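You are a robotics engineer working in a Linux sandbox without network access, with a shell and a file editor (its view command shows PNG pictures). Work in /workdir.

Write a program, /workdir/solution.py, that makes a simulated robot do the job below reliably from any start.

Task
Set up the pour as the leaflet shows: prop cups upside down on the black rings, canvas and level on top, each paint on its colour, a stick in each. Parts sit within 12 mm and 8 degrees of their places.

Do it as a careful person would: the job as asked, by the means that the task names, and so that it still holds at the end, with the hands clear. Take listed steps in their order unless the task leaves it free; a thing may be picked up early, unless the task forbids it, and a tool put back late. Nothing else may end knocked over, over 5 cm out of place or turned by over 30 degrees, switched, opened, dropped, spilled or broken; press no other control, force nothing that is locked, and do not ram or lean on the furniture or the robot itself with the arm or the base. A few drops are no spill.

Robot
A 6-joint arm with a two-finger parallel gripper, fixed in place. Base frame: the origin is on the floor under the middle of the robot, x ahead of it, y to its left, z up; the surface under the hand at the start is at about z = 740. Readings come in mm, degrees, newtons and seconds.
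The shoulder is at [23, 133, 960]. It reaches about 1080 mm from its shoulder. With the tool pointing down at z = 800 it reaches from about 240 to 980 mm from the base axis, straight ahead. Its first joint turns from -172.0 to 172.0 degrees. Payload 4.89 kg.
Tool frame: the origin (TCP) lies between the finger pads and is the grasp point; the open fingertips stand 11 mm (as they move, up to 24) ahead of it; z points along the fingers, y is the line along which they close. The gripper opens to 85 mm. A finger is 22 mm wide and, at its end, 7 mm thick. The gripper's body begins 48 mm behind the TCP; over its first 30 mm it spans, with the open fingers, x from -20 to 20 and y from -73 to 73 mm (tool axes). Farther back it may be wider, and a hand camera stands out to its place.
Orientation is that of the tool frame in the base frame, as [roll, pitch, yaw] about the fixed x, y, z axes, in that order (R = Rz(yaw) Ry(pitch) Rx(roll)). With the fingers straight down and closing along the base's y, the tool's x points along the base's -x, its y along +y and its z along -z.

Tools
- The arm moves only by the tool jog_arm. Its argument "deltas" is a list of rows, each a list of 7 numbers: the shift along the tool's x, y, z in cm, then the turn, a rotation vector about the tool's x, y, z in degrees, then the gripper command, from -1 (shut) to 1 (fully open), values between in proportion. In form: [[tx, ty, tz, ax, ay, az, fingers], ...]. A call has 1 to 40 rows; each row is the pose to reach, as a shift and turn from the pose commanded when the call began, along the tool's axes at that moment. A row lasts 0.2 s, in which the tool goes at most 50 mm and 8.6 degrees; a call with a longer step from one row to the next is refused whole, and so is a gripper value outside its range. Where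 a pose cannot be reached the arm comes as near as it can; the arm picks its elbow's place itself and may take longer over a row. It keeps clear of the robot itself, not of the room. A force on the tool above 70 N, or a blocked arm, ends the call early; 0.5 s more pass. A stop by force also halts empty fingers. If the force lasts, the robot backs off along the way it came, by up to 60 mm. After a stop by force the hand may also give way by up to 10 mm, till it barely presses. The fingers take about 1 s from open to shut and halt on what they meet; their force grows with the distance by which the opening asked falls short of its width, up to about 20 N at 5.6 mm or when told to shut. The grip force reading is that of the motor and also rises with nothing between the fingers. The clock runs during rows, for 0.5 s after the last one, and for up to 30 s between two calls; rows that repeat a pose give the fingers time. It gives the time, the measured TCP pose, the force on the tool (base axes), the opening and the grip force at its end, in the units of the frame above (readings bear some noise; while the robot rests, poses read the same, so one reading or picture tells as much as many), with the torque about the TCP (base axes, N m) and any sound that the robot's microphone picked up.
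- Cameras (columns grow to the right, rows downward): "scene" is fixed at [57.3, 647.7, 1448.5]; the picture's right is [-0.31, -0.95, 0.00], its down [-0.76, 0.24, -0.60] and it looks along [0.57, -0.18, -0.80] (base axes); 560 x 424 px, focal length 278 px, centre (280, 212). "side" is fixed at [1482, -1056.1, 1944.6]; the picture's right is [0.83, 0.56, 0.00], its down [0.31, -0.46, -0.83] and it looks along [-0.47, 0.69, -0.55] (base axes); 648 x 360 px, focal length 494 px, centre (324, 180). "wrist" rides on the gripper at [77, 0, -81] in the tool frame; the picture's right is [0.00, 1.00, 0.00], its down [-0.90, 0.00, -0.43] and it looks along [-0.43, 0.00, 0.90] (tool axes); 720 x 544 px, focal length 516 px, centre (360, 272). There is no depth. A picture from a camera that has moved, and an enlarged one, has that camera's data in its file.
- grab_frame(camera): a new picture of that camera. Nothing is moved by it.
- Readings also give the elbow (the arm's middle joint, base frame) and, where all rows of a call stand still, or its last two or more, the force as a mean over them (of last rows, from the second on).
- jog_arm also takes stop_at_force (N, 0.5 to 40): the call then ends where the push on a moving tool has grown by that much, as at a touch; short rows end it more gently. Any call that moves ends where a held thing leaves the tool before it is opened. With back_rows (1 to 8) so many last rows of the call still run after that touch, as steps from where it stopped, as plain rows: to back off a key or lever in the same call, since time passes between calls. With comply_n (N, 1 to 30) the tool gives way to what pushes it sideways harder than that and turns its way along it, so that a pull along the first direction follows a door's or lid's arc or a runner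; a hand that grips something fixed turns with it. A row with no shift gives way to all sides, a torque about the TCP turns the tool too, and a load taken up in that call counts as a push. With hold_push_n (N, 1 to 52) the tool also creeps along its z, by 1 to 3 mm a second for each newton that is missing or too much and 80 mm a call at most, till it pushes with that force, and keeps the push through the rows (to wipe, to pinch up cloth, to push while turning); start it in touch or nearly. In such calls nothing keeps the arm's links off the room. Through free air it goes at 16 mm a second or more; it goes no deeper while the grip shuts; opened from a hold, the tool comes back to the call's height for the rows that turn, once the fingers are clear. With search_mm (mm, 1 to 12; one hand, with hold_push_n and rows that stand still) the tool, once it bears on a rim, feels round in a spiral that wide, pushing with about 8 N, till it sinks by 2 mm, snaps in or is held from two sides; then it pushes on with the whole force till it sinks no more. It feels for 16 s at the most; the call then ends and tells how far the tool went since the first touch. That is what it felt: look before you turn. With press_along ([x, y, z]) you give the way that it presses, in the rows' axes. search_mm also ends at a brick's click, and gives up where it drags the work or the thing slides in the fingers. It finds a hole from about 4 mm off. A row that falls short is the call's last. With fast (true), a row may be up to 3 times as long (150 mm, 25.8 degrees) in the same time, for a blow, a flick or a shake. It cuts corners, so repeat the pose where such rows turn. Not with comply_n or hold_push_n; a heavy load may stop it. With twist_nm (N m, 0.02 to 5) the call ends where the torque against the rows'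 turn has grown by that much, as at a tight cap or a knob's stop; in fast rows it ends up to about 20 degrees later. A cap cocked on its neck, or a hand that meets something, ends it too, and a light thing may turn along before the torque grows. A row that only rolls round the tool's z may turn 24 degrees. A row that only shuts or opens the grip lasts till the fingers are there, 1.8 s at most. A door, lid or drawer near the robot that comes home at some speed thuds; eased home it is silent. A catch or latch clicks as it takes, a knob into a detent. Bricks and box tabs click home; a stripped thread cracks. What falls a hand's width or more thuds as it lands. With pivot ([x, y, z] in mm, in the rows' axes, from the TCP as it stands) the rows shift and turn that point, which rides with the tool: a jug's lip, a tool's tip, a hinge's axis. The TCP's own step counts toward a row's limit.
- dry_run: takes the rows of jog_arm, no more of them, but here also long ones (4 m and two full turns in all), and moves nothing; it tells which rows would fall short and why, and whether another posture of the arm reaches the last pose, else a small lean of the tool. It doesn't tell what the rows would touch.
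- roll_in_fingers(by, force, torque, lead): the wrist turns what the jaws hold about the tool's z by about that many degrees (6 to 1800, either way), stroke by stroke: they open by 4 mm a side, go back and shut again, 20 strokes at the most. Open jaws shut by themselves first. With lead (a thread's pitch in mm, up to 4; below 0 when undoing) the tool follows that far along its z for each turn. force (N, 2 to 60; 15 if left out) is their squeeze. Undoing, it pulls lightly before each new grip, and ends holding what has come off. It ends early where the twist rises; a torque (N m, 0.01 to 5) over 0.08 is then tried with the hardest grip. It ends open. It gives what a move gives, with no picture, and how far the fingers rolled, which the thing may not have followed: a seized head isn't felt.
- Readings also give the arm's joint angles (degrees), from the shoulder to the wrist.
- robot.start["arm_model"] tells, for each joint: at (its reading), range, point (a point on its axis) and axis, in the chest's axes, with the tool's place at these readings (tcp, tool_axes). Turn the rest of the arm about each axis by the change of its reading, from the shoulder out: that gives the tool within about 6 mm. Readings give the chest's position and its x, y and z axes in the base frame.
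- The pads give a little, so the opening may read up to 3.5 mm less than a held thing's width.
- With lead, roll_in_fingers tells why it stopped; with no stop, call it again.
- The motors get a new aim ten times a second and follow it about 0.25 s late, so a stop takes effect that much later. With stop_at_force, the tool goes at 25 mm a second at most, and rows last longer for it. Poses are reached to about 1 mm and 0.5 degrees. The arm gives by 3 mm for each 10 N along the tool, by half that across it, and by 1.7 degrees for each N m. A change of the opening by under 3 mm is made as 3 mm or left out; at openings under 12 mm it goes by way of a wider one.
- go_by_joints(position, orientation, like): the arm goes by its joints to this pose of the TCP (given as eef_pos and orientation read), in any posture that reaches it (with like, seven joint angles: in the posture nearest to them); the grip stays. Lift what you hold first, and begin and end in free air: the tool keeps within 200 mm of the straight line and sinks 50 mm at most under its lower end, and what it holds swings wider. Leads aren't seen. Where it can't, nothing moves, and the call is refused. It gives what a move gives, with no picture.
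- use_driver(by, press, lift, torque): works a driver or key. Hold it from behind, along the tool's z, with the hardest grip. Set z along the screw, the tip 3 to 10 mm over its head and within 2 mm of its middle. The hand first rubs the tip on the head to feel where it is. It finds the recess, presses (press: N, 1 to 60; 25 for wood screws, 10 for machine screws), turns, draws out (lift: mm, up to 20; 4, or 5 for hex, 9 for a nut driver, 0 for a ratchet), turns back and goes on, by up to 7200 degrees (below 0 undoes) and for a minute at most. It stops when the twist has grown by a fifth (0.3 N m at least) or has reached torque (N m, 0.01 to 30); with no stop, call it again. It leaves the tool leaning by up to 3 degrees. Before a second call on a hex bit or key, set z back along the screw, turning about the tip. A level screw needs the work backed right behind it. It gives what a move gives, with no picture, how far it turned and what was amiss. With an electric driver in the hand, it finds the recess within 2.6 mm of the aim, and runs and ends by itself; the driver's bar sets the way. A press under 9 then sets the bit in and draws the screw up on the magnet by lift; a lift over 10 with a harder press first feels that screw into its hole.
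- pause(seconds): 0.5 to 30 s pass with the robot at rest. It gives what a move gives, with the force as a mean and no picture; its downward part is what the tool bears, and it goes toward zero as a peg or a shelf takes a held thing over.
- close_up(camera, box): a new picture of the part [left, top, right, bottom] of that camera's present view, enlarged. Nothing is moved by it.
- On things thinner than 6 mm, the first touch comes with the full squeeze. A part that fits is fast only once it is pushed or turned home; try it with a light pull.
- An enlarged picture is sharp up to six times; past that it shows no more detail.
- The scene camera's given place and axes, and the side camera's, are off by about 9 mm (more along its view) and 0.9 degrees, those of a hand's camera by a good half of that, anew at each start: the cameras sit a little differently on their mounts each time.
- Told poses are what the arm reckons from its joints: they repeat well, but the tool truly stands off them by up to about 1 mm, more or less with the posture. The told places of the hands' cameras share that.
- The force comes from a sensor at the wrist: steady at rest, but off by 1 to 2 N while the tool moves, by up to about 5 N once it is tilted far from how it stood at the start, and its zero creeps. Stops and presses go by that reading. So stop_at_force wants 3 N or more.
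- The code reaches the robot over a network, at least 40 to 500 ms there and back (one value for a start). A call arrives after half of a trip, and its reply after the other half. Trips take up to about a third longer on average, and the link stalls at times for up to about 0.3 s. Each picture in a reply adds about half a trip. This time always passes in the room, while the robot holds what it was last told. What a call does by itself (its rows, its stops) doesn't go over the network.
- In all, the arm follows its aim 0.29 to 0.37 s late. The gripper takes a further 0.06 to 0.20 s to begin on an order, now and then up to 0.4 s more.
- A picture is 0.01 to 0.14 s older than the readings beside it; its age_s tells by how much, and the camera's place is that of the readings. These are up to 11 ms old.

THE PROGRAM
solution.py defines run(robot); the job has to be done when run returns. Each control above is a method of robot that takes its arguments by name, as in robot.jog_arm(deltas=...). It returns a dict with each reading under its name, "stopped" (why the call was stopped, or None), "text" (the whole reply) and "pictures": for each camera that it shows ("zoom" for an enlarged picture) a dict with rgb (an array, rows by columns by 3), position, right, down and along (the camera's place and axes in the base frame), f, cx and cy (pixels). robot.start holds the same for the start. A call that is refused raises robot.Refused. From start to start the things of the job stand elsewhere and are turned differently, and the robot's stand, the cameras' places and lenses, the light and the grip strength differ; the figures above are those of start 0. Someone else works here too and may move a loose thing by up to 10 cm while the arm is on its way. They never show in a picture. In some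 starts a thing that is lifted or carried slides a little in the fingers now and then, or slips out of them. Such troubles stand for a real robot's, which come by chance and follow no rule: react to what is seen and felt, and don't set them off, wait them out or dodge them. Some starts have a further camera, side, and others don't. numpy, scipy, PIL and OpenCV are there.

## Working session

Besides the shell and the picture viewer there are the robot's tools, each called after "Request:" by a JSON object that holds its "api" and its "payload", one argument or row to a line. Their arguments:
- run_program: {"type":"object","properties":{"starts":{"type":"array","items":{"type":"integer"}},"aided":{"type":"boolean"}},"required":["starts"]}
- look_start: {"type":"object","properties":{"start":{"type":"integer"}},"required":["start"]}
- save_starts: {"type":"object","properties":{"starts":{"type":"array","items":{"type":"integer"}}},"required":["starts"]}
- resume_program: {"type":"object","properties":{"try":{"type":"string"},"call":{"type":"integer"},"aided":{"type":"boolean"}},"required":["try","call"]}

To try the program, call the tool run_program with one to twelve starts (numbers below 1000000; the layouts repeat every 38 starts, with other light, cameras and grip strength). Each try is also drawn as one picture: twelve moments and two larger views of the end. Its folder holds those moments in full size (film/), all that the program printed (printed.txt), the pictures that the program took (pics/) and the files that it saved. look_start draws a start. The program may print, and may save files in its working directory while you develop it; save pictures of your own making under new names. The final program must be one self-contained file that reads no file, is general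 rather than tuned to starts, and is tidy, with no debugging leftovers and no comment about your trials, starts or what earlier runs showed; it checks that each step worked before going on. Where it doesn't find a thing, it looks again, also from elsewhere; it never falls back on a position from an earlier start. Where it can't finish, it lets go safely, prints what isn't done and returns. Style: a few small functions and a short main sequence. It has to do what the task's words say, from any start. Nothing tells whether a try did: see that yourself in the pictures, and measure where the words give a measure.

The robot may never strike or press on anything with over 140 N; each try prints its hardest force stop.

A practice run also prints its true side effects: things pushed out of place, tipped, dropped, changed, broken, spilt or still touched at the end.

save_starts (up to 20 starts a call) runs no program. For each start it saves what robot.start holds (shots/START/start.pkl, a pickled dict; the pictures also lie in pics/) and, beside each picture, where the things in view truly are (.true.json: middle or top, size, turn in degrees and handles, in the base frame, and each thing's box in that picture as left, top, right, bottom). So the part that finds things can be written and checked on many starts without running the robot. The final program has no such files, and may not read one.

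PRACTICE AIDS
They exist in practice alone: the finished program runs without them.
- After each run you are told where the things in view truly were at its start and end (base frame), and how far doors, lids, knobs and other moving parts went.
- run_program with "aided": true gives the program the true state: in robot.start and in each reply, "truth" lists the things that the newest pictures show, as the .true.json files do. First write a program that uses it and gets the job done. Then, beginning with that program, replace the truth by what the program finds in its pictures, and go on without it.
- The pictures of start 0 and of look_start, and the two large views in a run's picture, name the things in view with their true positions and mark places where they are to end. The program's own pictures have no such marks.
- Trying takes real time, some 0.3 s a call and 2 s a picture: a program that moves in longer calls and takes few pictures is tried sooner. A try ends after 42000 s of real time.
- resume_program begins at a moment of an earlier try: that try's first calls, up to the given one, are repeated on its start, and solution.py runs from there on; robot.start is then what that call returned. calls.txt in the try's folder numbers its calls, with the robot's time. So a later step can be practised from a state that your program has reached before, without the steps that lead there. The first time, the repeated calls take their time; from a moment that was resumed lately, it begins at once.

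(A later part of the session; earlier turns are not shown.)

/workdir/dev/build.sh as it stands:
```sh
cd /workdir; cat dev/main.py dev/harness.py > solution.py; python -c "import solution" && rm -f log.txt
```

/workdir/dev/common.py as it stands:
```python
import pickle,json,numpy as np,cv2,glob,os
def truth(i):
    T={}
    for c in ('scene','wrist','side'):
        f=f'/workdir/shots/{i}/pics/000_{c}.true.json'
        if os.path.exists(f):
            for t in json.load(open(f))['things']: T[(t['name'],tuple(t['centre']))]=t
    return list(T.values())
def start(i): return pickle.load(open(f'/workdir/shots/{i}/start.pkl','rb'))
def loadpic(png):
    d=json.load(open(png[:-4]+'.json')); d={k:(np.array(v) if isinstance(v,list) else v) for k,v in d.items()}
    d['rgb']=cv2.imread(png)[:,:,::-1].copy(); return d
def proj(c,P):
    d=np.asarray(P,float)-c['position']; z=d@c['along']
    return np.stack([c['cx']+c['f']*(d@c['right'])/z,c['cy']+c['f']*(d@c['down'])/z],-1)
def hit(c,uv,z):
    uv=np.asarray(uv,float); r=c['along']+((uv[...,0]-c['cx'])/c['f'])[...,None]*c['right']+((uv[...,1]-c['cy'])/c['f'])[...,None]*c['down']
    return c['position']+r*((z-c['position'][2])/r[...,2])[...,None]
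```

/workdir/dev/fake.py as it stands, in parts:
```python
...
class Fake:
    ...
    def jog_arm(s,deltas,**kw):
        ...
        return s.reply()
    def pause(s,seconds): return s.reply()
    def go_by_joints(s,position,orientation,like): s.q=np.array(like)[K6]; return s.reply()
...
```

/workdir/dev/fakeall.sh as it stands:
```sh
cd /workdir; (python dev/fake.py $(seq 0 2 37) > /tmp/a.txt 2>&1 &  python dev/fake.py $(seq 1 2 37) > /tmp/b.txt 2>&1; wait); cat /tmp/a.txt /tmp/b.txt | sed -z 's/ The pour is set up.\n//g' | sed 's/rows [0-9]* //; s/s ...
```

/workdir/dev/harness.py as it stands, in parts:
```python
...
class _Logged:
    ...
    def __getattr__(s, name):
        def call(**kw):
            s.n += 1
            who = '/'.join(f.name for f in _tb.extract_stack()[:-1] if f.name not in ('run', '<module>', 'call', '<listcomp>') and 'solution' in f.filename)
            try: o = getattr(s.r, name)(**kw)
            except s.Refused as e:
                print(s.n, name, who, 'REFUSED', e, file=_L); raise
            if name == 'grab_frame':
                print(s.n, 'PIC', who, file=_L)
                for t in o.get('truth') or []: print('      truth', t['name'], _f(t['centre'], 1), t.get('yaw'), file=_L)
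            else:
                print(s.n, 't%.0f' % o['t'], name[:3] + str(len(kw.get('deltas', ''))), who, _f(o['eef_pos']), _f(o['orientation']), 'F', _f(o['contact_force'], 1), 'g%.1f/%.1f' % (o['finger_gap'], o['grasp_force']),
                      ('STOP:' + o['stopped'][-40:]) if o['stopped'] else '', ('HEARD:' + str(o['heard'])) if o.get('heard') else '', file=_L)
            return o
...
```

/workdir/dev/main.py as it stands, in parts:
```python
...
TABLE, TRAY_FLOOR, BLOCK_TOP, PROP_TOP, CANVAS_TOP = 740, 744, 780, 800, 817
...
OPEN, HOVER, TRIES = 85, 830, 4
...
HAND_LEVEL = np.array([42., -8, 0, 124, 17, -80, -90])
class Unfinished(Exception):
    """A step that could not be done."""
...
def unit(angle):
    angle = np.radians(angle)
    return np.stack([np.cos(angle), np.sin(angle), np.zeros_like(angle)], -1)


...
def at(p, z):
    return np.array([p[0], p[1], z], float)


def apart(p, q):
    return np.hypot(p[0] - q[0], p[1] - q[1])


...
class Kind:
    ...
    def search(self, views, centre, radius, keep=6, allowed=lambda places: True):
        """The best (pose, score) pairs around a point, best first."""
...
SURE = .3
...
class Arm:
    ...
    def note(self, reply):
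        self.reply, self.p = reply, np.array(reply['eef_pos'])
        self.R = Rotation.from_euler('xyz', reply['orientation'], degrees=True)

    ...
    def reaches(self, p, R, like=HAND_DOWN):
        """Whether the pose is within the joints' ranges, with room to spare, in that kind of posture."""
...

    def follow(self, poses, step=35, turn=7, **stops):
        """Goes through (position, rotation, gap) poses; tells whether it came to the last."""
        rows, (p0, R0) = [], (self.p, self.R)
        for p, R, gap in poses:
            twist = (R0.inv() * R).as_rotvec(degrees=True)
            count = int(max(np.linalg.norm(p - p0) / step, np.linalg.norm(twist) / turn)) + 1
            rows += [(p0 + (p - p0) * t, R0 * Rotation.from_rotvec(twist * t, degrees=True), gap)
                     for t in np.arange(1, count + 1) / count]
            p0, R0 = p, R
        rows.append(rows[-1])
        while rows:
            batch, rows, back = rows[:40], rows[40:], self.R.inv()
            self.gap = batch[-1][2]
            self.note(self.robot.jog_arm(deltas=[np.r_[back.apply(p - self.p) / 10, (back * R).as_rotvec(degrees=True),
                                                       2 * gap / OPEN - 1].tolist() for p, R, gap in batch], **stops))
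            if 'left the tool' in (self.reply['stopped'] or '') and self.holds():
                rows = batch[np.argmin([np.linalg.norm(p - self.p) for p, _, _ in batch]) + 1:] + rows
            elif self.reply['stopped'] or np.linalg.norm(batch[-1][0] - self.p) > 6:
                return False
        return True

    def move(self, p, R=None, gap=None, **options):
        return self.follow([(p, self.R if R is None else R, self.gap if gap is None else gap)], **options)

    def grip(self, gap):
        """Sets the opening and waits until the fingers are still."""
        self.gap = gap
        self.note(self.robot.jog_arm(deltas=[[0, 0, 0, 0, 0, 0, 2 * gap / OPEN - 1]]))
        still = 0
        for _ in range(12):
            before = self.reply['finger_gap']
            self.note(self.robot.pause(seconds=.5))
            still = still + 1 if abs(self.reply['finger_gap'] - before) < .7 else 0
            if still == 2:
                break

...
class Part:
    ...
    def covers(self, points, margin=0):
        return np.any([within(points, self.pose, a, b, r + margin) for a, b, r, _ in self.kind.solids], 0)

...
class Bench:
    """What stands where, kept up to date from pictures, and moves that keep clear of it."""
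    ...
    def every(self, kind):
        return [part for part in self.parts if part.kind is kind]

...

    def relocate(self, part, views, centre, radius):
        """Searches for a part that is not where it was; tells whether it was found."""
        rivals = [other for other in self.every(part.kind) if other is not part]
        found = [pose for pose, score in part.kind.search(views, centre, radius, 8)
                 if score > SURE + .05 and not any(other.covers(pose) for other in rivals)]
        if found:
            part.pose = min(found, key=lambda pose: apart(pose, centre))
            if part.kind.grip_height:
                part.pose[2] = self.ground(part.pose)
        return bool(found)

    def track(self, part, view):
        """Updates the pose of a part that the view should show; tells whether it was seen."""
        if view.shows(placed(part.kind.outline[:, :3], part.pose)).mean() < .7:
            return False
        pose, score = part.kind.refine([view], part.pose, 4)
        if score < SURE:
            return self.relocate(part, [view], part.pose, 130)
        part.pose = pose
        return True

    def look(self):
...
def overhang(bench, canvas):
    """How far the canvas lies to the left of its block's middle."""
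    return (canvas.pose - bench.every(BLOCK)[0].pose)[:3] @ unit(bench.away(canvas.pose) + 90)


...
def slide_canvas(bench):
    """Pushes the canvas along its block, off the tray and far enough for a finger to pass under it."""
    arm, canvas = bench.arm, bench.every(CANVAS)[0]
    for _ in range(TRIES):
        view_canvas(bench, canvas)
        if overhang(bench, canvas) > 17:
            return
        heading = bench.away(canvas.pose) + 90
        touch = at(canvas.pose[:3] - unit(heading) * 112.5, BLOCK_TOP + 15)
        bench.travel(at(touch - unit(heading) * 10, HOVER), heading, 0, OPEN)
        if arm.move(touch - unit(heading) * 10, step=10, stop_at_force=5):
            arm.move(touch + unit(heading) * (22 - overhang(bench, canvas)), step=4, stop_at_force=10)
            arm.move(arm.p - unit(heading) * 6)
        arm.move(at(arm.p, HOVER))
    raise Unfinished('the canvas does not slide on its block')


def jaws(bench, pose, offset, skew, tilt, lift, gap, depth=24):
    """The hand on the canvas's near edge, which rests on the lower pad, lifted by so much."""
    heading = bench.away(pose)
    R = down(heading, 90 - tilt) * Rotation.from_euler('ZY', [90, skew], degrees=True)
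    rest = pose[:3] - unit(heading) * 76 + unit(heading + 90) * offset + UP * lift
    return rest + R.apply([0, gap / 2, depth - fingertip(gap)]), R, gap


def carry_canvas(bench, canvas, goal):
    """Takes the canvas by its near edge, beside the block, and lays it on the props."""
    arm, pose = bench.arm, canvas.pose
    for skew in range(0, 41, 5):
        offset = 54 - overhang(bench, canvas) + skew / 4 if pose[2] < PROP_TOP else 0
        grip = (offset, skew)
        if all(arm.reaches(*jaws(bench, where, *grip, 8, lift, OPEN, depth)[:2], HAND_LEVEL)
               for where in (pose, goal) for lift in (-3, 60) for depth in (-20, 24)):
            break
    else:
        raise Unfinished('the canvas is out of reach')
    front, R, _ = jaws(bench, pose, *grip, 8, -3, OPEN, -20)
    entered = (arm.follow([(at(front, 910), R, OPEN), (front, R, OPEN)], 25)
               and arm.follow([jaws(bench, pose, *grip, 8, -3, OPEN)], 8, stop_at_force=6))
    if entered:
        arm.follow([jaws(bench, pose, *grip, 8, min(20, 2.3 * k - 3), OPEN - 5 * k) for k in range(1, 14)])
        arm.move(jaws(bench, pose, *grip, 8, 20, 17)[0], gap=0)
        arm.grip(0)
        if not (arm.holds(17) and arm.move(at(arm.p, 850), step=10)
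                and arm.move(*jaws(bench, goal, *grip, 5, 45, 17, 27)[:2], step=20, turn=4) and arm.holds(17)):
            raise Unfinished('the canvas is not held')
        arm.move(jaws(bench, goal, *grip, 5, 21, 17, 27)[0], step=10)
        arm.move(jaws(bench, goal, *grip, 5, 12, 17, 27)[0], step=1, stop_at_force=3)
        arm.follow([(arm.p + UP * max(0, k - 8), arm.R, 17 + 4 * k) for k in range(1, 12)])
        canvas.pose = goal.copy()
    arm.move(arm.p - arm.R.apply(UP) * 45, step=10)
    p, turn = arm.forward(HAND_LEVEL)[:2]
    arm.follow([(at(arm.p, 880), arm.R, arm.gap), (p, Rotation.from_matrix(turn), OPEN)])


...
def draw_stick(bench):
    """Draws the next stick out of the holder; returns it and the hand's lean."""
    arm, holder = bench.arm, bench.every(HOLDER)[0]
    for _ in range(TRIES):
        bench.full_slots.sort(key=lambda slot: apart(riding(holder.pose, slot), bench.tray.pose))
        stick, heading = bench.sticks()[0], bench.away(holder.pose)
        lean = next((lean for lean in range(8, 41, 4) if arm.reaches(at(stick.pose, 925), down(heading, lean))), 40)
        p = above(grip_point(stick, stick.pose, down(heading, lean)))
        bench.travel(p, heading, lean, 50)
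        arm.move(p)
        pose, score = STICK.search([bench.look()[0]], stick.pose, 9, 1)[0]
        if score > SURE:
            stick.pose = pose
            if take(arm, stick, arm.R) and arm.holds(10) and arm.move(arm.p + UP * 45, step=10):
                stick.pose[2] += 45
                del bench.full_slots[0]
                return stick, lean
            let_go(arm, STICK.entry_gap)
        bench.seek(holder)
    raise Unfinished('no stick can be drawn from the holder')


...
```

View /workdir/runs/021_start101/film.png

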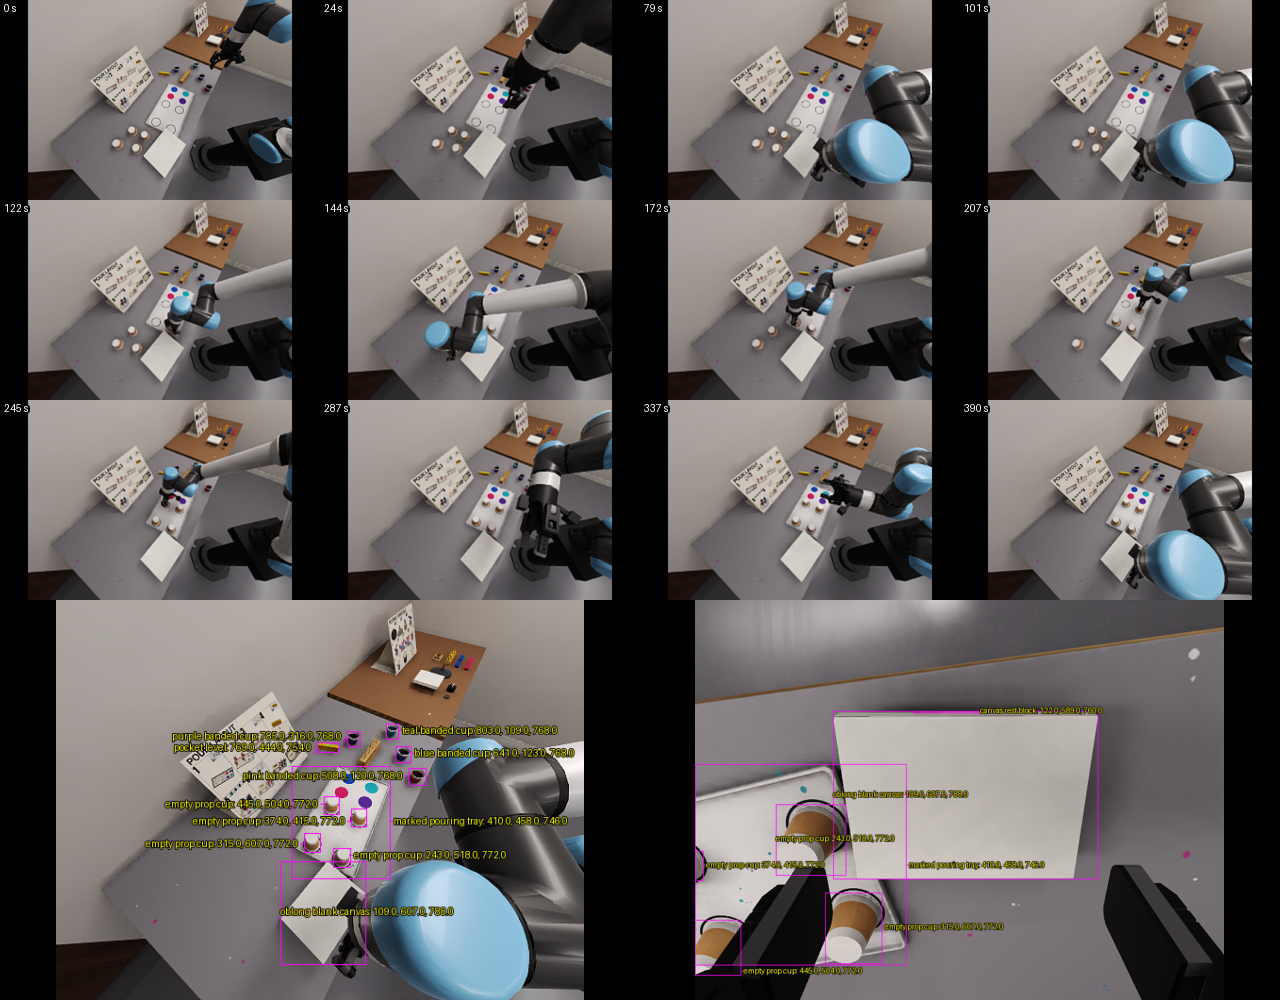

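```bash
cd /workdir && cut -c1-200 runs/021_start101/log.txt | sed -n '19,400p' | sed 's/follow //; s/set_props\/put_all\///' | grep -v "saw prop" | head -150
```

```text
  mount [-1.4 1.4 1.6 0.0 0.3 -0.3] cpu 46
  part tray [409.4 457.1 744.0 321.5]
  part canvas [122.0 588.2 780.0 128.0]
  part prop cup [279.6 770.0 740.0 0.0]
  part prop cup [233.9 695.0 740.0 0.0]
  part prop cup [219.2 863.8 740.0 0.0]
  part prop cup [170.4 752.2 740.0 0.0]
  part paint cup [802.7 108.1 740.0 0.0]
  part paint cup [784.3 315.0 740.0 0.0]
  part paint cup [640.0 122.1 740.0 0.0]
  part paint cup [508.2 119.2 740.0 0.0]
  part level [768.8 442.0 740.0 66.9]
  part stick holder [691.6 259.2 740.0 134.4]
  part leaflet [652.8 760.4 740.0 318.0]
  part block [122.0 588.2 740.0 128.0]
19 t79 jog21 slide_canvas/view_canvas/inspect/travel/[67 546 1004] [-180 0 -142] F [0.4 0.3 -0.4] g85.0/0.0  
20 PIC slide_canvas/view_canvas/inspect/_look2/look/photo
    saw canvas [121.8 587.9 780.0 128.2] d0.4 s0.57 
21 t86 jog25 slide_canvas/travel/[197 491 830] [180 0 -52] F [-0.3 0.1 -0.2] g85.0/0.1  
22 t88 jog5 slide_canvas/move/[198 491 795] [180 0 -52] F [-0.2 -0.1 -0.2] g85.0/0.1  
23 t91 jog10 slide_canvas/move/[178 517 795] [180 0 -52] F [-0.1 0.1 -0.2] g85.0/0.1  
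24 t93 jog2 slide_canvas/move/[181 512 795] [180 0 -52] F [-0.1 0.1 -0.6] g85.0/0.0  
25 t95 jog3 slide_canvas/move/[181 512 830] [180 0 -52] F [-0.2 -0.3 -0.5] g85.0/0.0  
26 t101 jog25 slide_canvas/view_canvas/inspect/travel/[67 544 1005] [-180 0 -142] F [0.0 0.1 -0.3] g85.0/0.0  
27 PIC slide_canvas/view_canvas/inspect/_look2/look/photo
    saw canvas [108.5 605.8 780.0 127.8] d22.3 s0.60 JUMP
28 t107 jog19 put/hover/travel/[233 695 829] [180 -0 -84] F [0.4 0.1 -0.2] g68.2/0.1  
29 t108 jog2 put/hover/move/[234 695 829] [180 -0 -84] F [0.5 0.2 -0.1] g68.2/0.0  
30 PIC put/hover/_look2/look/photo
31 t110 jog2 put/take/move/[234 694 830] [180 0 -84] F [0.4 0.5 -0.4] g68.2/0.0  
32 t113 jog7 put/take/move/[234 694 779] [180 0 -84] F [-0.2 -0.2 -0.2] g68.2/0.0  
33 t115 jog1 put/take/grip [234 694 780] [180 0 -84] F [-0.1 -0.1 0.8] g44.9/2.6  
34 t116 pau0 put/take/grip [234 694 780] [180 0 -84] F [0.1 0.0 1.0] g44.9/1.6  
35 t118 pau0 put/take/grip [234 694 780] [180 0 -84] F [-0.3 -0.1 1.0] g44.9/1.1  
36 t122 jog14 put/travel/[243 517 806] [-180 -0 -84] F [0.1 0.2 0.0] g44.9/1.3  
37 t123 jog2 put/move/[242 517 797] [-180 -0 -84] F [-0.1 0.2 0.5] g44.9/1.3  
38 t127 jog12 put/move/[243 517 783] [-180 -0 -84] F [0.4 0.1 1.7] g44.9/2.1  
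39 t128 jog1 put/let_go/grip [243 517 782] [-180 -0 -84] F [0.2 -0.1 -0.6] g68.6/0.0  
40 t130 pau0 put/let_go/grip [243 517 782] [-180 -0 -84] F [0.2 -0.1 -0.5] g68.6/0.0  
41 t131 pau0 put/let_go/grip [243 517 782] [-180 -0 -84] F [0.1 -0.1 -0.4] g68.6/0.0  
42 t133 jog5 put/let_go/move/[243 516 830] [-180 -0 -84] F [0.1 -0.1 -0.2] g68.6/0.1  
43 t135 jog5 put/hover/travel/[243 517 831] [-180 -0 -84] F [0.4 0.1 -0.4] g68.6/0.1  
44 t137 jog2 put/hover/move/[243 516 830] [-180 -0 -84] F [-0.1 0.1 -0.5] g68.6/0.1  
45 PIC put/hover/_look2/look/photo
46 t142 jog18 put/hover/travel/[170 752 831] [180 0 -99] F [-0.5 -0.1 0.0] g68.6/0.1  
47 t144 jog2 put/hover/move/[171 753 830] [180 0 -99] F [-0.3 0.2 -0.3] g68.6/0.2  
48 PIC put/hover/_look2/look/photo
49 t146 jog2 put/take/move/[169 751 830] [180 -0 -99] F [0.3 0.7 0.0] g68.6/0.1  
50 t149 jog7 put/take/move/[170 751 779] [180 -0 -99] F [0.1 -0.1 0.6] g68.6/0.1  
51 t151 jog1 put/take/grip [170 751 780] [180 -0 -99] F [0.3 0.0 1.8] g45.2/1.5  
52 t152 pau0 put/take/grip [170 751 780] [180 -0 -99] F [0.2 -0.1 1.7] g45.2/1.9  
53 t154 pau0 put/take/grip [170 751 780] [180 -0 -99] F [0.1 -0.1 1.8] g45.2/1.6  
54 t158 jog16 put/travel/[313 606 805] [180 0 -113] F [-0.4 0.4 -0.3] g45.2/1.2  
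55 t160 jog2 put/move/[314 606 796] [180 0 -113] F [-0.1 0.6 0.0] g45.2/1.2  
56 t163 jog11 put/move/[314 606 783] [180 0 -113] F [0.7 0.5 2.0] g45.2/2.0  
57 t165 jog1 put/let_go/grip [314 606 782] [-180 0 -114] F [-0.1 0.3 -0.6] g67.9/0.0  
58 t166 pau0 put/let_go/grip [314 606 782] [-180 0 -114] F [-0.4 0.2 -0.6] g67.9/0.1  
59 t168 pau0 put/let_go/grip [314 606 782] [-180 0 -114] F [-0.2 0.2 -0.5] g67.9/0.1  
60 t170 jog5 put/let_go/move/[314 606 830] [-180 0 -114] F [0.2 0.1 -0.7] g67.9/0.1  
61 t172 jog5 put/hover/travel/[314 607 830] [-180 0 -114] F [0.5 0.0 -0.6] g67.9/0.0  
62 t173 jog2 put/hover/move/[313 606 831] [-180 0 -114] F [0.7 -0.1 -0.6] g67.9/0.1  
63 PIC put/hover/_look2/look/photo
64 t178 jog14 put/hover/travel/[279 769 829] [-180 -0 -113] F [0.0 -0.2 -0.6] g67.9/0.1  
65 t179 jog2 put/hover/move/[280 770 830] [-180 -0 -113] F [-0.1 -0.4 -1.0] g67.9/0.0  
66 PIC put/hover/_look2/look/photo
67 t182 jog2 put/take/move/[280 769 830] [-180 -0 -114] F [-0.1 -0.7 -0.7] g67.9/0.1  
68 t185 jog7 put/take/move/[277 770 779] [-180 -0 -114] F [-0.1 0.1 -0.1] g67.9/0.0  
69 t187 jog1 put/take/grip [277 770 779] [-180 -0 -114] F [0.0 -0.1 1.1] g45.2/1.2 STOP:e commanded pose is now the measured one 
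70 t188 pau0 put/take/grip [277 770 779] [-180 -0 -114] F [-0.1 0.0 0.1] g45.2/1.9  
71 t190 pau0 put/take/grip [277 770 779] [-180 -0 -114] F [0.1 0.0 0.2] g45.2/1.1  
72 t196 jog25 put/travel/[373 413 805] [180 -0 -128] F [-0.1 0.7 0.0] g45.2/1.7  
73 t198 jog2 put/move/[373 413 797] [180 -0 -128] F [0.0 0.5 -0.2] g45.2/1.6  
74 t201 jog12 put/move/[373 414 783] [-180 -0 -128] F [0.9 0.5 1.2] g45.2/1.5  
75 t203 jog1 put/let_go/grip [373 414 782] [-180 -0 -128] F [0.1 0.0 -0.3] g67.9/0.1  
76 t204 pau0 put/let_go/grip [373 414 782] [-180 -0 -128] F [0.1 -0.1 -0.3] g67.9/0.1  
77 t206 pau0 put/let_go/grip [373 414 782] [-180 -0 -128] F [0.4 0.1 -0.4] g67.9/0.0  
78 t208 jog5 put/let_go/move/[373 414 830] [-180 -0 -128] F [-0.2 0.5 -0.8] g67.9/0.1  
79 t210 jog5 put/hover/travel/[373 414 830] [180 0 -129] F [-0.2 0.4 -0.9] g67.9/0.1  
80 t211 jog2 put/hover/move/[373 414 830] [180 0 -129] F [-0.3 0.3 -0.7] g67.9/0.0  
81 PIC put/hover/_look2/look/photo
82 t219 jog31 put/hover/travel/[218 863 829] [-180 -0 -114] F [-0.3 -0.3 -0.4] g67.9/0.0  
83 t221 jog2 put/hover/move/[220 864 829] [-180 -0 -114] F [-0.5 -0.5 -0.6] g67.9/0.0  
84 PIC put/hover/_look2/look/photo
85 t223 jog2 put/take/move/[218 863 829] [-180 -0 -113] F [0.0 0.3 -0.1] g67.9/0.1  
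86 t226 jog7 put/take/move/[218 862 779] [-180 -0 -113] F [0.1 0.2 0.2] g67.9/0.0  
87 t228 jog1 put/take/grip [218 862 779] [180 -0 -113] F [0.3 0.7 0.1] g44.9/2.1  
88 t230 pau0 put/take/grip [218 863 779] [180 -0 -113] F [0.0 0.6 0.2] g44.9/2.1  
89 t231 pau0 put/take/grip [218 863 779] [180 -0 -113] F [0.0 0.8 0.5] g44.9/1.3  
90 t238 jog28 put/travel/[444 503 804] [180 -0 -128] F [0.8 -0.2 -0.3] g44.9/1.1  
91 t240 jog2 put/move/[443 502 797] [180 -0 -129] F [-0.2 -0.1 0.1] g44.9/1.1  
92 t243 jog11 put/move/[444 503 783] [180 0 -129] F [-0.8 0.6 2.3] g44.9/1.8  
93 t245 jog1 put/let_go/grip [444 503 782] [180 0 -129] F [-0.4 0.6 -0.5] g67.9/0.0  
94 t246 pau0 put/let_go/grip [444 503 782] [180 0 -129] F [-0.1 0.7 -0.5] g67.9/0.0  
95 t247 pau0 put/let_go/grip [444 503 782] [180 0 -129] F [-0.4 0.5 -0.4] g67.9/0.0  
96 t249 jog5 put/let_go/move/[444 503 830] [180 0 -129] F [-0.2 -0.1 -0.8] g67.9/0.1  
97 t252 jog5 put/hover/travel/[443 503 831] [-180 0 -128] F [0.1 0.3 -0.3] g67.9/0.1  
98 t253 jog2 put/hover/move/[444 503 830] [-180 0 -128] F [-0.1 -0.2 -0.4] g67.9/0.1  
99 PIC put/hover/_look2/look/photo
100 t258 jog13 inspect/travel/[300 455 999] [180 0 -128] F [0.3 0.2 -0.3] g84.6/0.1  
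101 PIC inspect/_look2/look/photo
    saw tray [408.8 456.6 744.0 321.6] d0.7 s0.61 
102 t264 jog19 lay_canvas/slide_canvas/view_canvas/inspect/travel/[55 564 1006] [180 -0 -142] F [0.6 -0.2 -0.1] g84.6/0.0  
103 PIC lay_canvas/slide_canvas/view_canvas/inspect/_look2/look/photo
    saw canvas [108.6 605.6 780.0 127.8] d0.2 s0.64 
104 t269 jog20 lay_canvas/travel/[296 424 1120] [180 0 -125] F [-0.5 0.3 -0.2] g84.6/0.1  
105 t272 go_0 lay_canvas/swing [76 511 1167] [107 0 -122] F [3.4 -1.4 -0.7] g84.6/0.1  
106 t275 go_0 lay_canvas/swing [324 474 1072] [99 -2 142] F [1.1 -5.3 0.4] g84.6/0.1  
107 t279 jog20 lay_canvas/carry_canvas/[56 555 935] [98 -0 130] F [0.8 -5.3 1.2] g84.6/0.0  
108 t280 jog6 lay_canvas/carry_canvas/move/[55 554 935] [98 -0 130] F [0.8 -5.0 1.1] g84.6/0.0  
109 t284 jog13 lay_canvas/carry_canvas/[324 473 1074] [99 -1 142] F [1.4 -5.6 -0.1] g84.6/0.0  
110 t287 go_0 lay_canvas/swing [76 512 1167] [107 0 -122] F [2.7 -0.4 -0.3] g84.6/0.0  
111 t290 go_0 lay_canvas/swing [296 426 1122] [180 0 -125] F [-0.2 -0.4 0.2] g84.6/0.1  
112 t295 jog20 lay_canvas/view_canvas/inspect/travel/[55 563 1004] [-180 -0 -142] F [-0.2 -0.1 -0.1] g84.6/0.2  
113 PIC lay_canvas/view_canvas/inspect/_look2/look/photo
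    saw canvas [108.2 605.3 780.0 127.8] d0.4 s0.64 
114 t301 jog20 lay_canvas/travel/[298 426 1121] [180 -0 -125] F [-0.6 0.4 -0.1] g84.6/0.2  
115 t303 go_0 lay_canvas/swing [76 512 1167] [107 0 -122] F [2.9 -0.8 -1.1] g84.6/0.0  
116 t306 go_0 lay_canvas/swing [324 474 1073] [98 -1 142] F [1.7 -5.0 0.7] g84.6/0.1  
117 t310 jog20 lay_canvas/carry_canvas/[55 554 936] [98 -1 130] F [1.3 -5.4 0.5] g84.6/0.0  
118 t311 jog6 lay_canvas/carry_canvas/move/[55 554 936] [98 -1 130] F [1.3 -5.1 0.5] g84.6/0.2  
119 t315 jog13 lay_canvas/carry_canvas/[323 474 1074] [99 -1 142] F [1.2 -4.9 0.4] g84.6/0.1  
120 t318 go_0 lay_canvas/swing [75 511 1167] [107 0 -122] F [3.1 0.0 0.3] g84.6/0.0  
121 t320 go_0 lay_canvas/swing [297 426 1122] [180 0 -125] F [-0.5 -0.3 -0.8] g84.6/0.0  
122 t326 jog20 lay_canvas/view_canvas/inspect/travel/[53 562 1004] [-180 -0 -142] F [-0.2 -0.3 -0.4] g84.6/0.1  
123 PIC lay_canvas/view_canvas/inspect/_look2/look/photo
    saw canvas [108.3 605.3 780.0 127.8] d0.1 s0.64 
124 t332 jog20 lay_canvas/travel/[298 427 1120] [180 0 -125] F [-0.5 0.0 -0.1] g84.6/0.0  
125 t334 go_0 lay_canvas/swing [76 512 1167] [107 0 -122] F [3.3 -0.1 0.1] g84.6/0.1  
126 t338 go_0 lay_canvas/swing [324 474 1073] [99 -1 142] F [1.4 -4.7 0.5] g84.6/0.0  
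127 t341 jog20 lay_canvas/carry_canvas/[54 554 936] [98 -1 130] F [1.0 -5.3 1.5] g84.6/0.0  
128 t342 jog6 lay_canvas/carry_canvas/move/[55 554 936] [98 -1 130] F [0.6 -5.7 1.4] g84.6/0.0  
129 t346 jog13 lay_canvas/carry_canvas/[323 473 1074] [99 -1 142] F [1.6 -4.9 0.4] g84.6/0.0  
130 t349 go_0 lay_canvas/swing [76 511 1167] [107 0 -122] F [2.8 -0.9 0.1] g84.6/0.1  
131 t352 go_0 lay_canvas/swing [297 426 1122] [180 0 -125] F [-1.1 0.2 -0.1] g84.6/0.1  
132 t357 jog20 lay_canvas/view_canvas/inspect/travel/[54 563 1003] [-180 -0 -142] F [-0.6 -0.3 -0.4] g84.6/0.0  
133 PIC lay_canvas/view_canvas/inspect/_look2/look/photo
    saw canvas [108.2 605.6 780.0 127.8] d0.4 s0.64 
134 t362 jog20 lay_canvas/travel/[298 425 1121] [-180 0 -125] F [-1.0 0.7 -0.2] g84.6/0.0  
135 t365 go_0 lay_canvas/swing [76 512 1167] [107 0 -122] F [2.8 -0.9 -0.7] g84.6/0.0  
136 t368 go_0 lay_canvas/swing [324 474 1073] [99 -2 142] F [1.3 -4.5 1.2] g84.6/0.0  
137 t372 jog20 lay_canvas/carry_canvas/[56 556 934] [98 -0 130] F [1.1 -5.5 0.9] g84.6/0.0  
138 t373 jog6 lay_canvas/carry_canvas/move/[56 556 935] [98 -0 130] F [0.9 -5.6 1.0] g84.6/0.0  
139 t377 jog13 lay_canvas/carry_canvas/[323 473 1073] [99 -1 142] F [1.2 -4.6 0.3] g84.6/0.0  
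140 t380 go_0 lay_canvas/swing [76 511 1167] [107 0 -122] F [2.4 -0.6 -0.1] g84.6/0.0  
141 t382 go_0 lay_canvas/swing [297 426 1122] [180 0 -125] F [-1.0 0.2 0.1] g84.6/0.0  
142 t388 jog20 lay_canvas/view_canvas/inspect/travel/[55 564 1003] [-180 0 -142] F [-0.5 -0.3 0.3] g84.6/0.0  
143 PIC lay_canvas/view_canvas/inspect/_look2/look/photo
    saw canvas [108.7 605.6 780.0 127.8] d0.5 s0.64 
144 t390 jog2 move/[55 564 1003] [-180 0 -142] F [-0.4 -0.3 0.1] g84.6/0.0  
```

```bash
cd /workdir && sed -n '105,110p' runs/021_start101/calls.txt | cut -c1-400; cat dev/proto2.py | sed -n 1,200p | grep -n -i -A40 "def canvas" | head -90
```

```text
105 272.0 s go_by_joints
106 275.2 s go_by_joints
107 278.9 s jog_arm
108 280.1 s jog_arm
109 283.7 s jog_arm
110 286.9 s go_by_joints
```

```bash
cd /workdir && cp dev/main.py /tmp/m.py && cat dev/main.py > solution.py && cat >> solution.py <<'E'

def run(robot):
    bench = Bench(robot); arm = bench.arm
    print(robot.start.get('joint angles'))
    pose = np.array([108.6, 605.6, 780.0, 127.8])
    for skew in (0, 10, 20, 30):
      for tilt in (8,):
        front, R, _ = jaws(bench, pose, 32 + skew/4, skew, tilt, -3, OPEN, -20)
        back = arm.R.inv()
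        rows = [np.r_[back.apply(p - arm.p) / 10, (back * R).as_rotvec(degrees=True), 1].tolist() for p in (at(front, 1000), at(front, 950), at(front, 910), at(front, 860), front, jaws(bench, pose, 32 + skew/4, skew, tilt, -3, OPEN)[0])]
        print(skew, front.round(), robot.dry_run(deltas=rows)['text'][:600])
E
```

```text
(no output)
```

Request:
{"api": "resume_program", "payload": {
  "try": "021_start101",
  "call": 106
}}

```text
start 101: the program ran to its end; ended at 277 s after 4 calls; force stops 0; side effects: none; picture: runs/022_start101/film.png
truly, at the start (base frame, mm): marked pouring tray middle [410.0, 458.0, 746.0], turned -38.0 degrees; empty prop cup middle [233.0, 696.0, 768.0], turned -51.0 degrees; empty prop cup middle [170.0, 753.0, 768.0], turned -57.0 degrees; empty prop cup middle [279.0, 771.0, 768.0], turned -28.0 degrees; empty prop cup middle [218.0, 864.0, 768.0], turned -46.0 degrees; oblong blank canvas middle [122.0, 589.0, 788.0], turned -52.0 degrees; pocket level middle [769.0, 444.0, 754.0], turned -113.0 degrees; pink banded cup middle [508.0, 120.0, 768.0], turned -46.0 degrees; short stir stick middle [650.0, 302.0, 803.0], turned -45.0 degrees; blue banded cup middle [641.0, 123.0, 768.0], turned -98.0 degrees; short stir stick middle [678.0, 273.0, 803.0], turned -45.0 degrees; purple banded cup middle [785.0, 316.0, 768.0], turned -42.0 degrees; short stir stick middle [704.0, 247.0, 803.0], turned 135.0 degrees; teal banded cup middle [803.0, 109.0, 768.0], turned -103.0 degrees; short stir stick middle [732.0, 218.0, 803.0], turned 135.0 degrees; stick holder middle [691.0, 260.0, 758.0], turned -45.0 degrees
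truly, at the end (base frame, mm): marked pouring tray middle [410.0, 458.0, 746.0], turned -38.0 degrees; empty prop cup middle [243.0, 518.0, 772.0], turned -52.0 degrees; empty prop cup middle [315.0, 607.0, 772.0], turned -71.0 degrees; empty prop cup middle [374.0, 415.0, 772.0], turned -43.0 degrees; empty prop cup middle [445.0, 504.0, 772.0], turned -62.0 degrees; oblong blank canvas middle [109.0, 607.0, 788.0], turned -52.0 degrees; pocket level middle [769.0, 444.0, 754.0], turned -113.0 degrees; pink banded cup middle [508.0, 120.0, 768.0], turned -46.0 degrees; blue banded cup middle [641.0, 123.0, 768.0], turned -98.0 degrees; purple banded cup middle [785.0, 316.0, 768.0], turned -42.0 degrees; teal banded cup middle [803.0, 109.0, 768.0], turned -103.0 degrees; canvas rest block middle [122.0, 589.0, 760.0], turned -52.0 degrees
[42.0, -8.0, 0.0, 124.1, 17.2, -80.0, -89.9]
0 [  9. 569. 823.] would fall short: row 1, 2, 3, 4, 5, 6 (row 1: the arm would meet the robot's body; short by 49.0 mm and 2.0 degrees; another posture of the arm reaches the last pose)
10 [ 12. 567. 823.] every row is in reach
20 [ 14. 566. 823.] every row is in reach
30 [ 18. 565. 823.] every row is in reach
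```

```bash
cd /workdir && python - <<'E'
s=open('dev/main.py').read()
def rep(a,b):
    global s
    assert s.count(a)==1,(s.count(a),a)
    s=s.replace(a,b)
rep('''    def follow(self, poses, step=35, turn=7, **stops):''','''    def rows(self, poses):
        back = self.R.inv()
        return [np.r_[back.apply(p - self.p) / 10, (back * R).as_rotvec(degrees=True), 2 * gap / OPEN - 1].tolist()
                for p, R, gap in poses]

    def can_follow(self, poses):
        return 'fall short' not in self.robot.dry_run(deltas=self.rows(poses))['text']

    def follow(self, poses, step=35, turn=7, **stops):''')
rep('''            batch, rows, back = rows[:40], rows[40:], self.R.inv()
            self.gap = batch[-1][2]
            self.note(self.robot.jog_arm(deltas=[np.r_[back.apply(p - self.p) / 10, (back * R).as_rotvec(degrees=True),
                                                       2 * gap / OPEN - 1].tolist() for p, R, gap in batch], **stops))
''','''            batch, rows = rows[:40], rows[40:]
            self.gap = batch[-1][2]
            self.note(self.robot.jog_arm(deltas=self.rows(batch), **stops))
''')
rep('''self.note(self.robot.jog_arm(deltas=[[0, 0, 0, 0, 0, 0, 2 * gap / OPEN - 1]]))''','''self.note(self.robot.jog_arm(deltas=self.rows([(self.p, self.R, gap)])))''')
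rep('''    def relocate(self, part, views, centre, radius):
        """Searches for a part that is not where it was; tells whether it was found."""
        rivals = [other for other in self.every(part.kind) if other is not part]
        found = [pose for pose, score in part.kind.search(views, centre, radius, 8)
                 if score > SURE + .05 and not any(other.covers(pose) for other in rivals)]
        if found:
            part.pose = min(found, key=lambda pose: apart(pose, centre))
''','''    def relocate(self, part, views, centre, radius, least=SURE + .05):
        """Searches for a part that is not where it was; tells whether it was found."""
        rivals = [other for other in self.every(part.kind) if other is not part]
        found = [pose for pose, score in part.kind.search(views, centre, radius, 8)
                 if score > least and not any(other.covers(pose) for other in rivals)]
        if found:
            part.pose = found[0]
''')
rep('''        if score < SURE:
            return self.relocate(part, [view], part.pose, 130)
        part.pose = pose
        return True
''','''        if score > SURE:
            part.pose = pose
        return self.relocate(part, [view], part.pose, 130, max(SURE + .05, score + .1)) or score > SURE
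''')
rep('''            arm.move(touch + unit(heading) * (22 - overhang(bench, canvas)), step=4, stop_at_force=10)
''','''            arm.move(touch + unit(heading) * (22 - overhang(bench, canvas)), step=4, stop_at_force=10)
            canvas.pose[:2] += (arm.p - touch)[:2]
''')
rep('''def carry_canvas(bench, canvas, goal):
    """Takes the canvas by its near edge, beside the block, and lays it on the props."""
    arm, pose = bench.arm, canvas.pose
    for skew in range(0, 41, 5):
        offset = 54 - overhang(bench, canvas) + skew / 4 if pose[2] < PROP_TOP else 0
        grip = (offset, skew)
        if all(arm.reaches(*jaws(bench, where, *grip, 8, lift, OPEN, depth)[:2], HAND_LEVEL)
               for where in (pose, goal) for lift in (-3, 60) for depth in (-20, 24)):
            break
    else:
        raise Unfinished('the canvas is out of reach')
''','''def plan_canvas_grip(bench, canvas, goal):
    """A place on the near edge, beside the block, and the least skew with which the arm gets there."""
    for skew in range(0, 41, 5):
        offset = 54 - overhang(bench, canvas) + skew / 4 if canvas.pose[2] < PROP_TOP else 0
        poses = [jaws(bench, pose, offset, skew, 8, lift, OPEN, depth)
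                 for pose in (canvas.pose, goal) for lift, depth in ((90, -30), (-3, -30), (-3, 24), (60, 24))]
        if all(bench.arm.reaches(p, R, HAND_LEVEL) for p, R, _ in poses) and bench.arm.can_follow(poses):
            return offset, skew
    raise Unfinished('the canvas is out of reach')


def carry_canvas(bench, canvas, goal):
    """Takes the canvas by its near edge and lays it on the props."""
    arm, pose, grip = bench.arm, canvas.pose, plan_canvas_grip(bench, canvas, goal)
''')
open('dev/main.py','w').write(s)
h=open('dev/harness.py').read()
h=h.replace("            else:\n                print(s.n, 't%.0f'","            elif name == 'dry_run': print(s.n, 'DRY', who, o['text'][:150], file=_L)\n            else:\n                print(s.n, 't%.0f'")
h=h.replace("if f.name not in ('run', '<module>', 'call', '<listcomp>')","if f.name not in ('run', '<module>', 'call', '<listcomp>', 'follow', 'photo', '_look2', 'put_all', 'set_props', 'lay_canvas', 'add_sticks', 'survey')")
open('dev/harness.py','w').write(h)
f=open('dev/fake.py').read()
f=f.replace("    def pause(s","    def dry_run(s,deltas): return dict(text='ok')\n    def pause(s")
open('dev/fake.py','w').write(f)
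E
bash dev/build.sh
```

```text
(no output)
```

Request:
{"api": "run_program", "payload": {
  "starts": [100,101]
}}

```text
start 100: the program ran to its end; ended at 673 s after 315 calls; force stops 0; side effects: none; picture: runs/023_start100/film.png
truly, at the start (base frame, mm): marked pouring tray middle [490.0, 483.0, 746.0], turned -44.0 degrees; empty prop cup middle [324.0, 734.0, 768.0], turned -33.0 degrees; empty prop cup middle [222.0, 810.0, 768.0], turned -77.0 degrees; empty prop cup middle [421.0, 787.0, 768.0], turned -31.0 degrees; empty prop cup middle [395.0, 917.0, 768.0], turned -28.0 degrees; oblong blank canvas middle [186.0, 644.0, 788.0], turned -48.0 degrees; pocket level middle [723.0, 488.0, 754.0], turned -35.0 degrees; pink banded cup middle [700.0, 201.0, 768.0], turned -53.0 degrees; short stir stick middle [711.0, 320.0, 803.0], turned -44.0 degrees; blue banded cup middle [891.0, 388.0, 768.0], turned 147.0 degrees; short stir stick middle [740.0, 293.0, 803.0], turned -44.0 degrees; purple banded cup middle [935.0, 277.0, 768.0], turned 10.0 degrees; short stir stick middle [767.0, 267.0, 803.0], turned 136.0 degrees; teal banded cup middle [863.0, 144.0, 768.0], turned 161.0 degrees; short stir stick middle [796.0, 240.0, 803.0], turned 136.0 degrees; stick holder middle [754.0, 280.0, 758.0], turned -44.0 degrees
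truly, at the end (base frame, mm): marked pouring tray middle [490.0, 483.0, 746.0], turned -44.0 degrees; empty prop cup middle [329.0, 560.0, 772.0], turned -48.0 degrees; empty prop cup middle [410.0, 641.0, 772.0], turned -77.0 degrees; empty prop cup middle [450.0, 444.0, 772.0], turned -46.0 degrees; empty prop cup middle [528.0, 526.0, 772.0], turned -44.0 degrees; oblong blank canvas middle [429.0, 544.0, 809.0], turned -44.0 degrees; pocket level middle [429.0, 543.0, 831.0], turned 136.0 degrees; pink banded cup middle [588.0, 462.0, 772.0], turned -40.0 degrees; short stir stick middle [528.0, 399.0, 795.0], turned 47.0 degrees; blue banded cup middle [645.0, 405.0, 772.0], turned 117.0 degrees; short stir stick middle [585.0, 343.0, 795.0], turned 45.0 degrees; purple banded cup middle [515.0, 386.0, 772.0], turned 70.0 degrees; short stir stick middle [601.0, 475.0, 795.0], turned 47.0 degrees; teal banded cup middle [572.0, 331.0, 772.0], turned 147.0 degrees; short stir stick middle [657.0, 418.0, 795.0], turned 45.0 degrees; stick holder middle [756.0, 278.0, 758.0], turned -44.0 degrees
The pour is set up.

start 101: the program ran to its end; ended at 693 s after 296 calls; force stops 0; side effects: none; picture: runs/023_start101/film.png
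truly, at the start (base frame, mm): marked pouring tray middle [410.0, 458.0, 746.0], turned -38.0 degrees; empty prop cup middle [233.0, 696.0, 768.0], turned -51.0 degrees; empty prop cup middle [170.0, 753.0, 768.0], turned -57.0 degrees; empty prop cup middle [279.0, 771.0, 768.0], turned -28.0 degrees; empty prop cup middle [218.0, 864.0, 768.0], turned -46.0 degrees; oblong blank canvas middle [122.0, 589.0, 788.0], turned -52.0 degrees; pocket level middle [769.0, 444.0, 754.0], turned -113.0 degrees; pink banded cup middle [508.0, 120.0, 768.0], turned -46.0 degrees; short stir stick middle [650.0, 302.0, 803.0], turned -45.0 degrees; blue banded cup middle [641.0, 123.0, 768.0], turned -98.0 degrees; short stir stick middle [678.0, 273.0, 803.0], turned -45.0 degrees; purple banded cup middle [785.0, 316.0, 768.0], turned -42.0 degrees; short stir stick middle [704.0, 247.0, 803.0], turned 135.0 degrees; teal banded cup middle [803.0, 109.0, 768.0], turned -103.0 degrees; short stir stick middle [732.0, 218.0, 803.0], turned 135.0 degrees; stick holder middle [691.0, 260.0, 758.0], turned -45.0 degrees
truly, at the end (base frame, mm): marked pouring tray middle [410.0, 458.0, 746.0], turned -38.0 degrees; empty prop cup middle [243.0, 518.0, 772.0], turned -52.0 degrees; empty prop cup middle [314.0, 608.0, 772.0], turned -71.0 degrees; empty prop cup middle [374.0, 415.0, 772.0], turned -43.0 degrees; empty prop cup middle [445.0, 504.0, 772.0], turned -61.0 degrees; oblong blank canvas middle [348.0, 514.0, 809.0], turned -38.0 degrees; pocket level middle [342.0, 511.0, 831.0], turned -38.0 degrees; pink banded cup middle [509.0, 444.0, 772.0], turned -31.0 degrees; short stir stick middle [456.0, 377.0, 795.0], turned 51.0 degrees; blue banded cup middle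 [572.0, 395.0, 772.0], turned -113.0 degrees; short stir stick middle [517.0, 327.0, 795.0], turned 51.0 degrees; purple banded cup middle [444.0, 363.0, 772.0], turned -27.0 degrees; short stir stick middle [520.0, 458.0, 795.0], turned 52.0 degrees; teal banded cup middle [505.0, 313.0, 772.0], turned -102.0 degrees; short stir stick middle [584.0, 409.0, 795.0], turned 50.0 degrees; stick holder middle [692.0, 259.0, 758.0], turned -45.0 degrees
The pour is set up.
```

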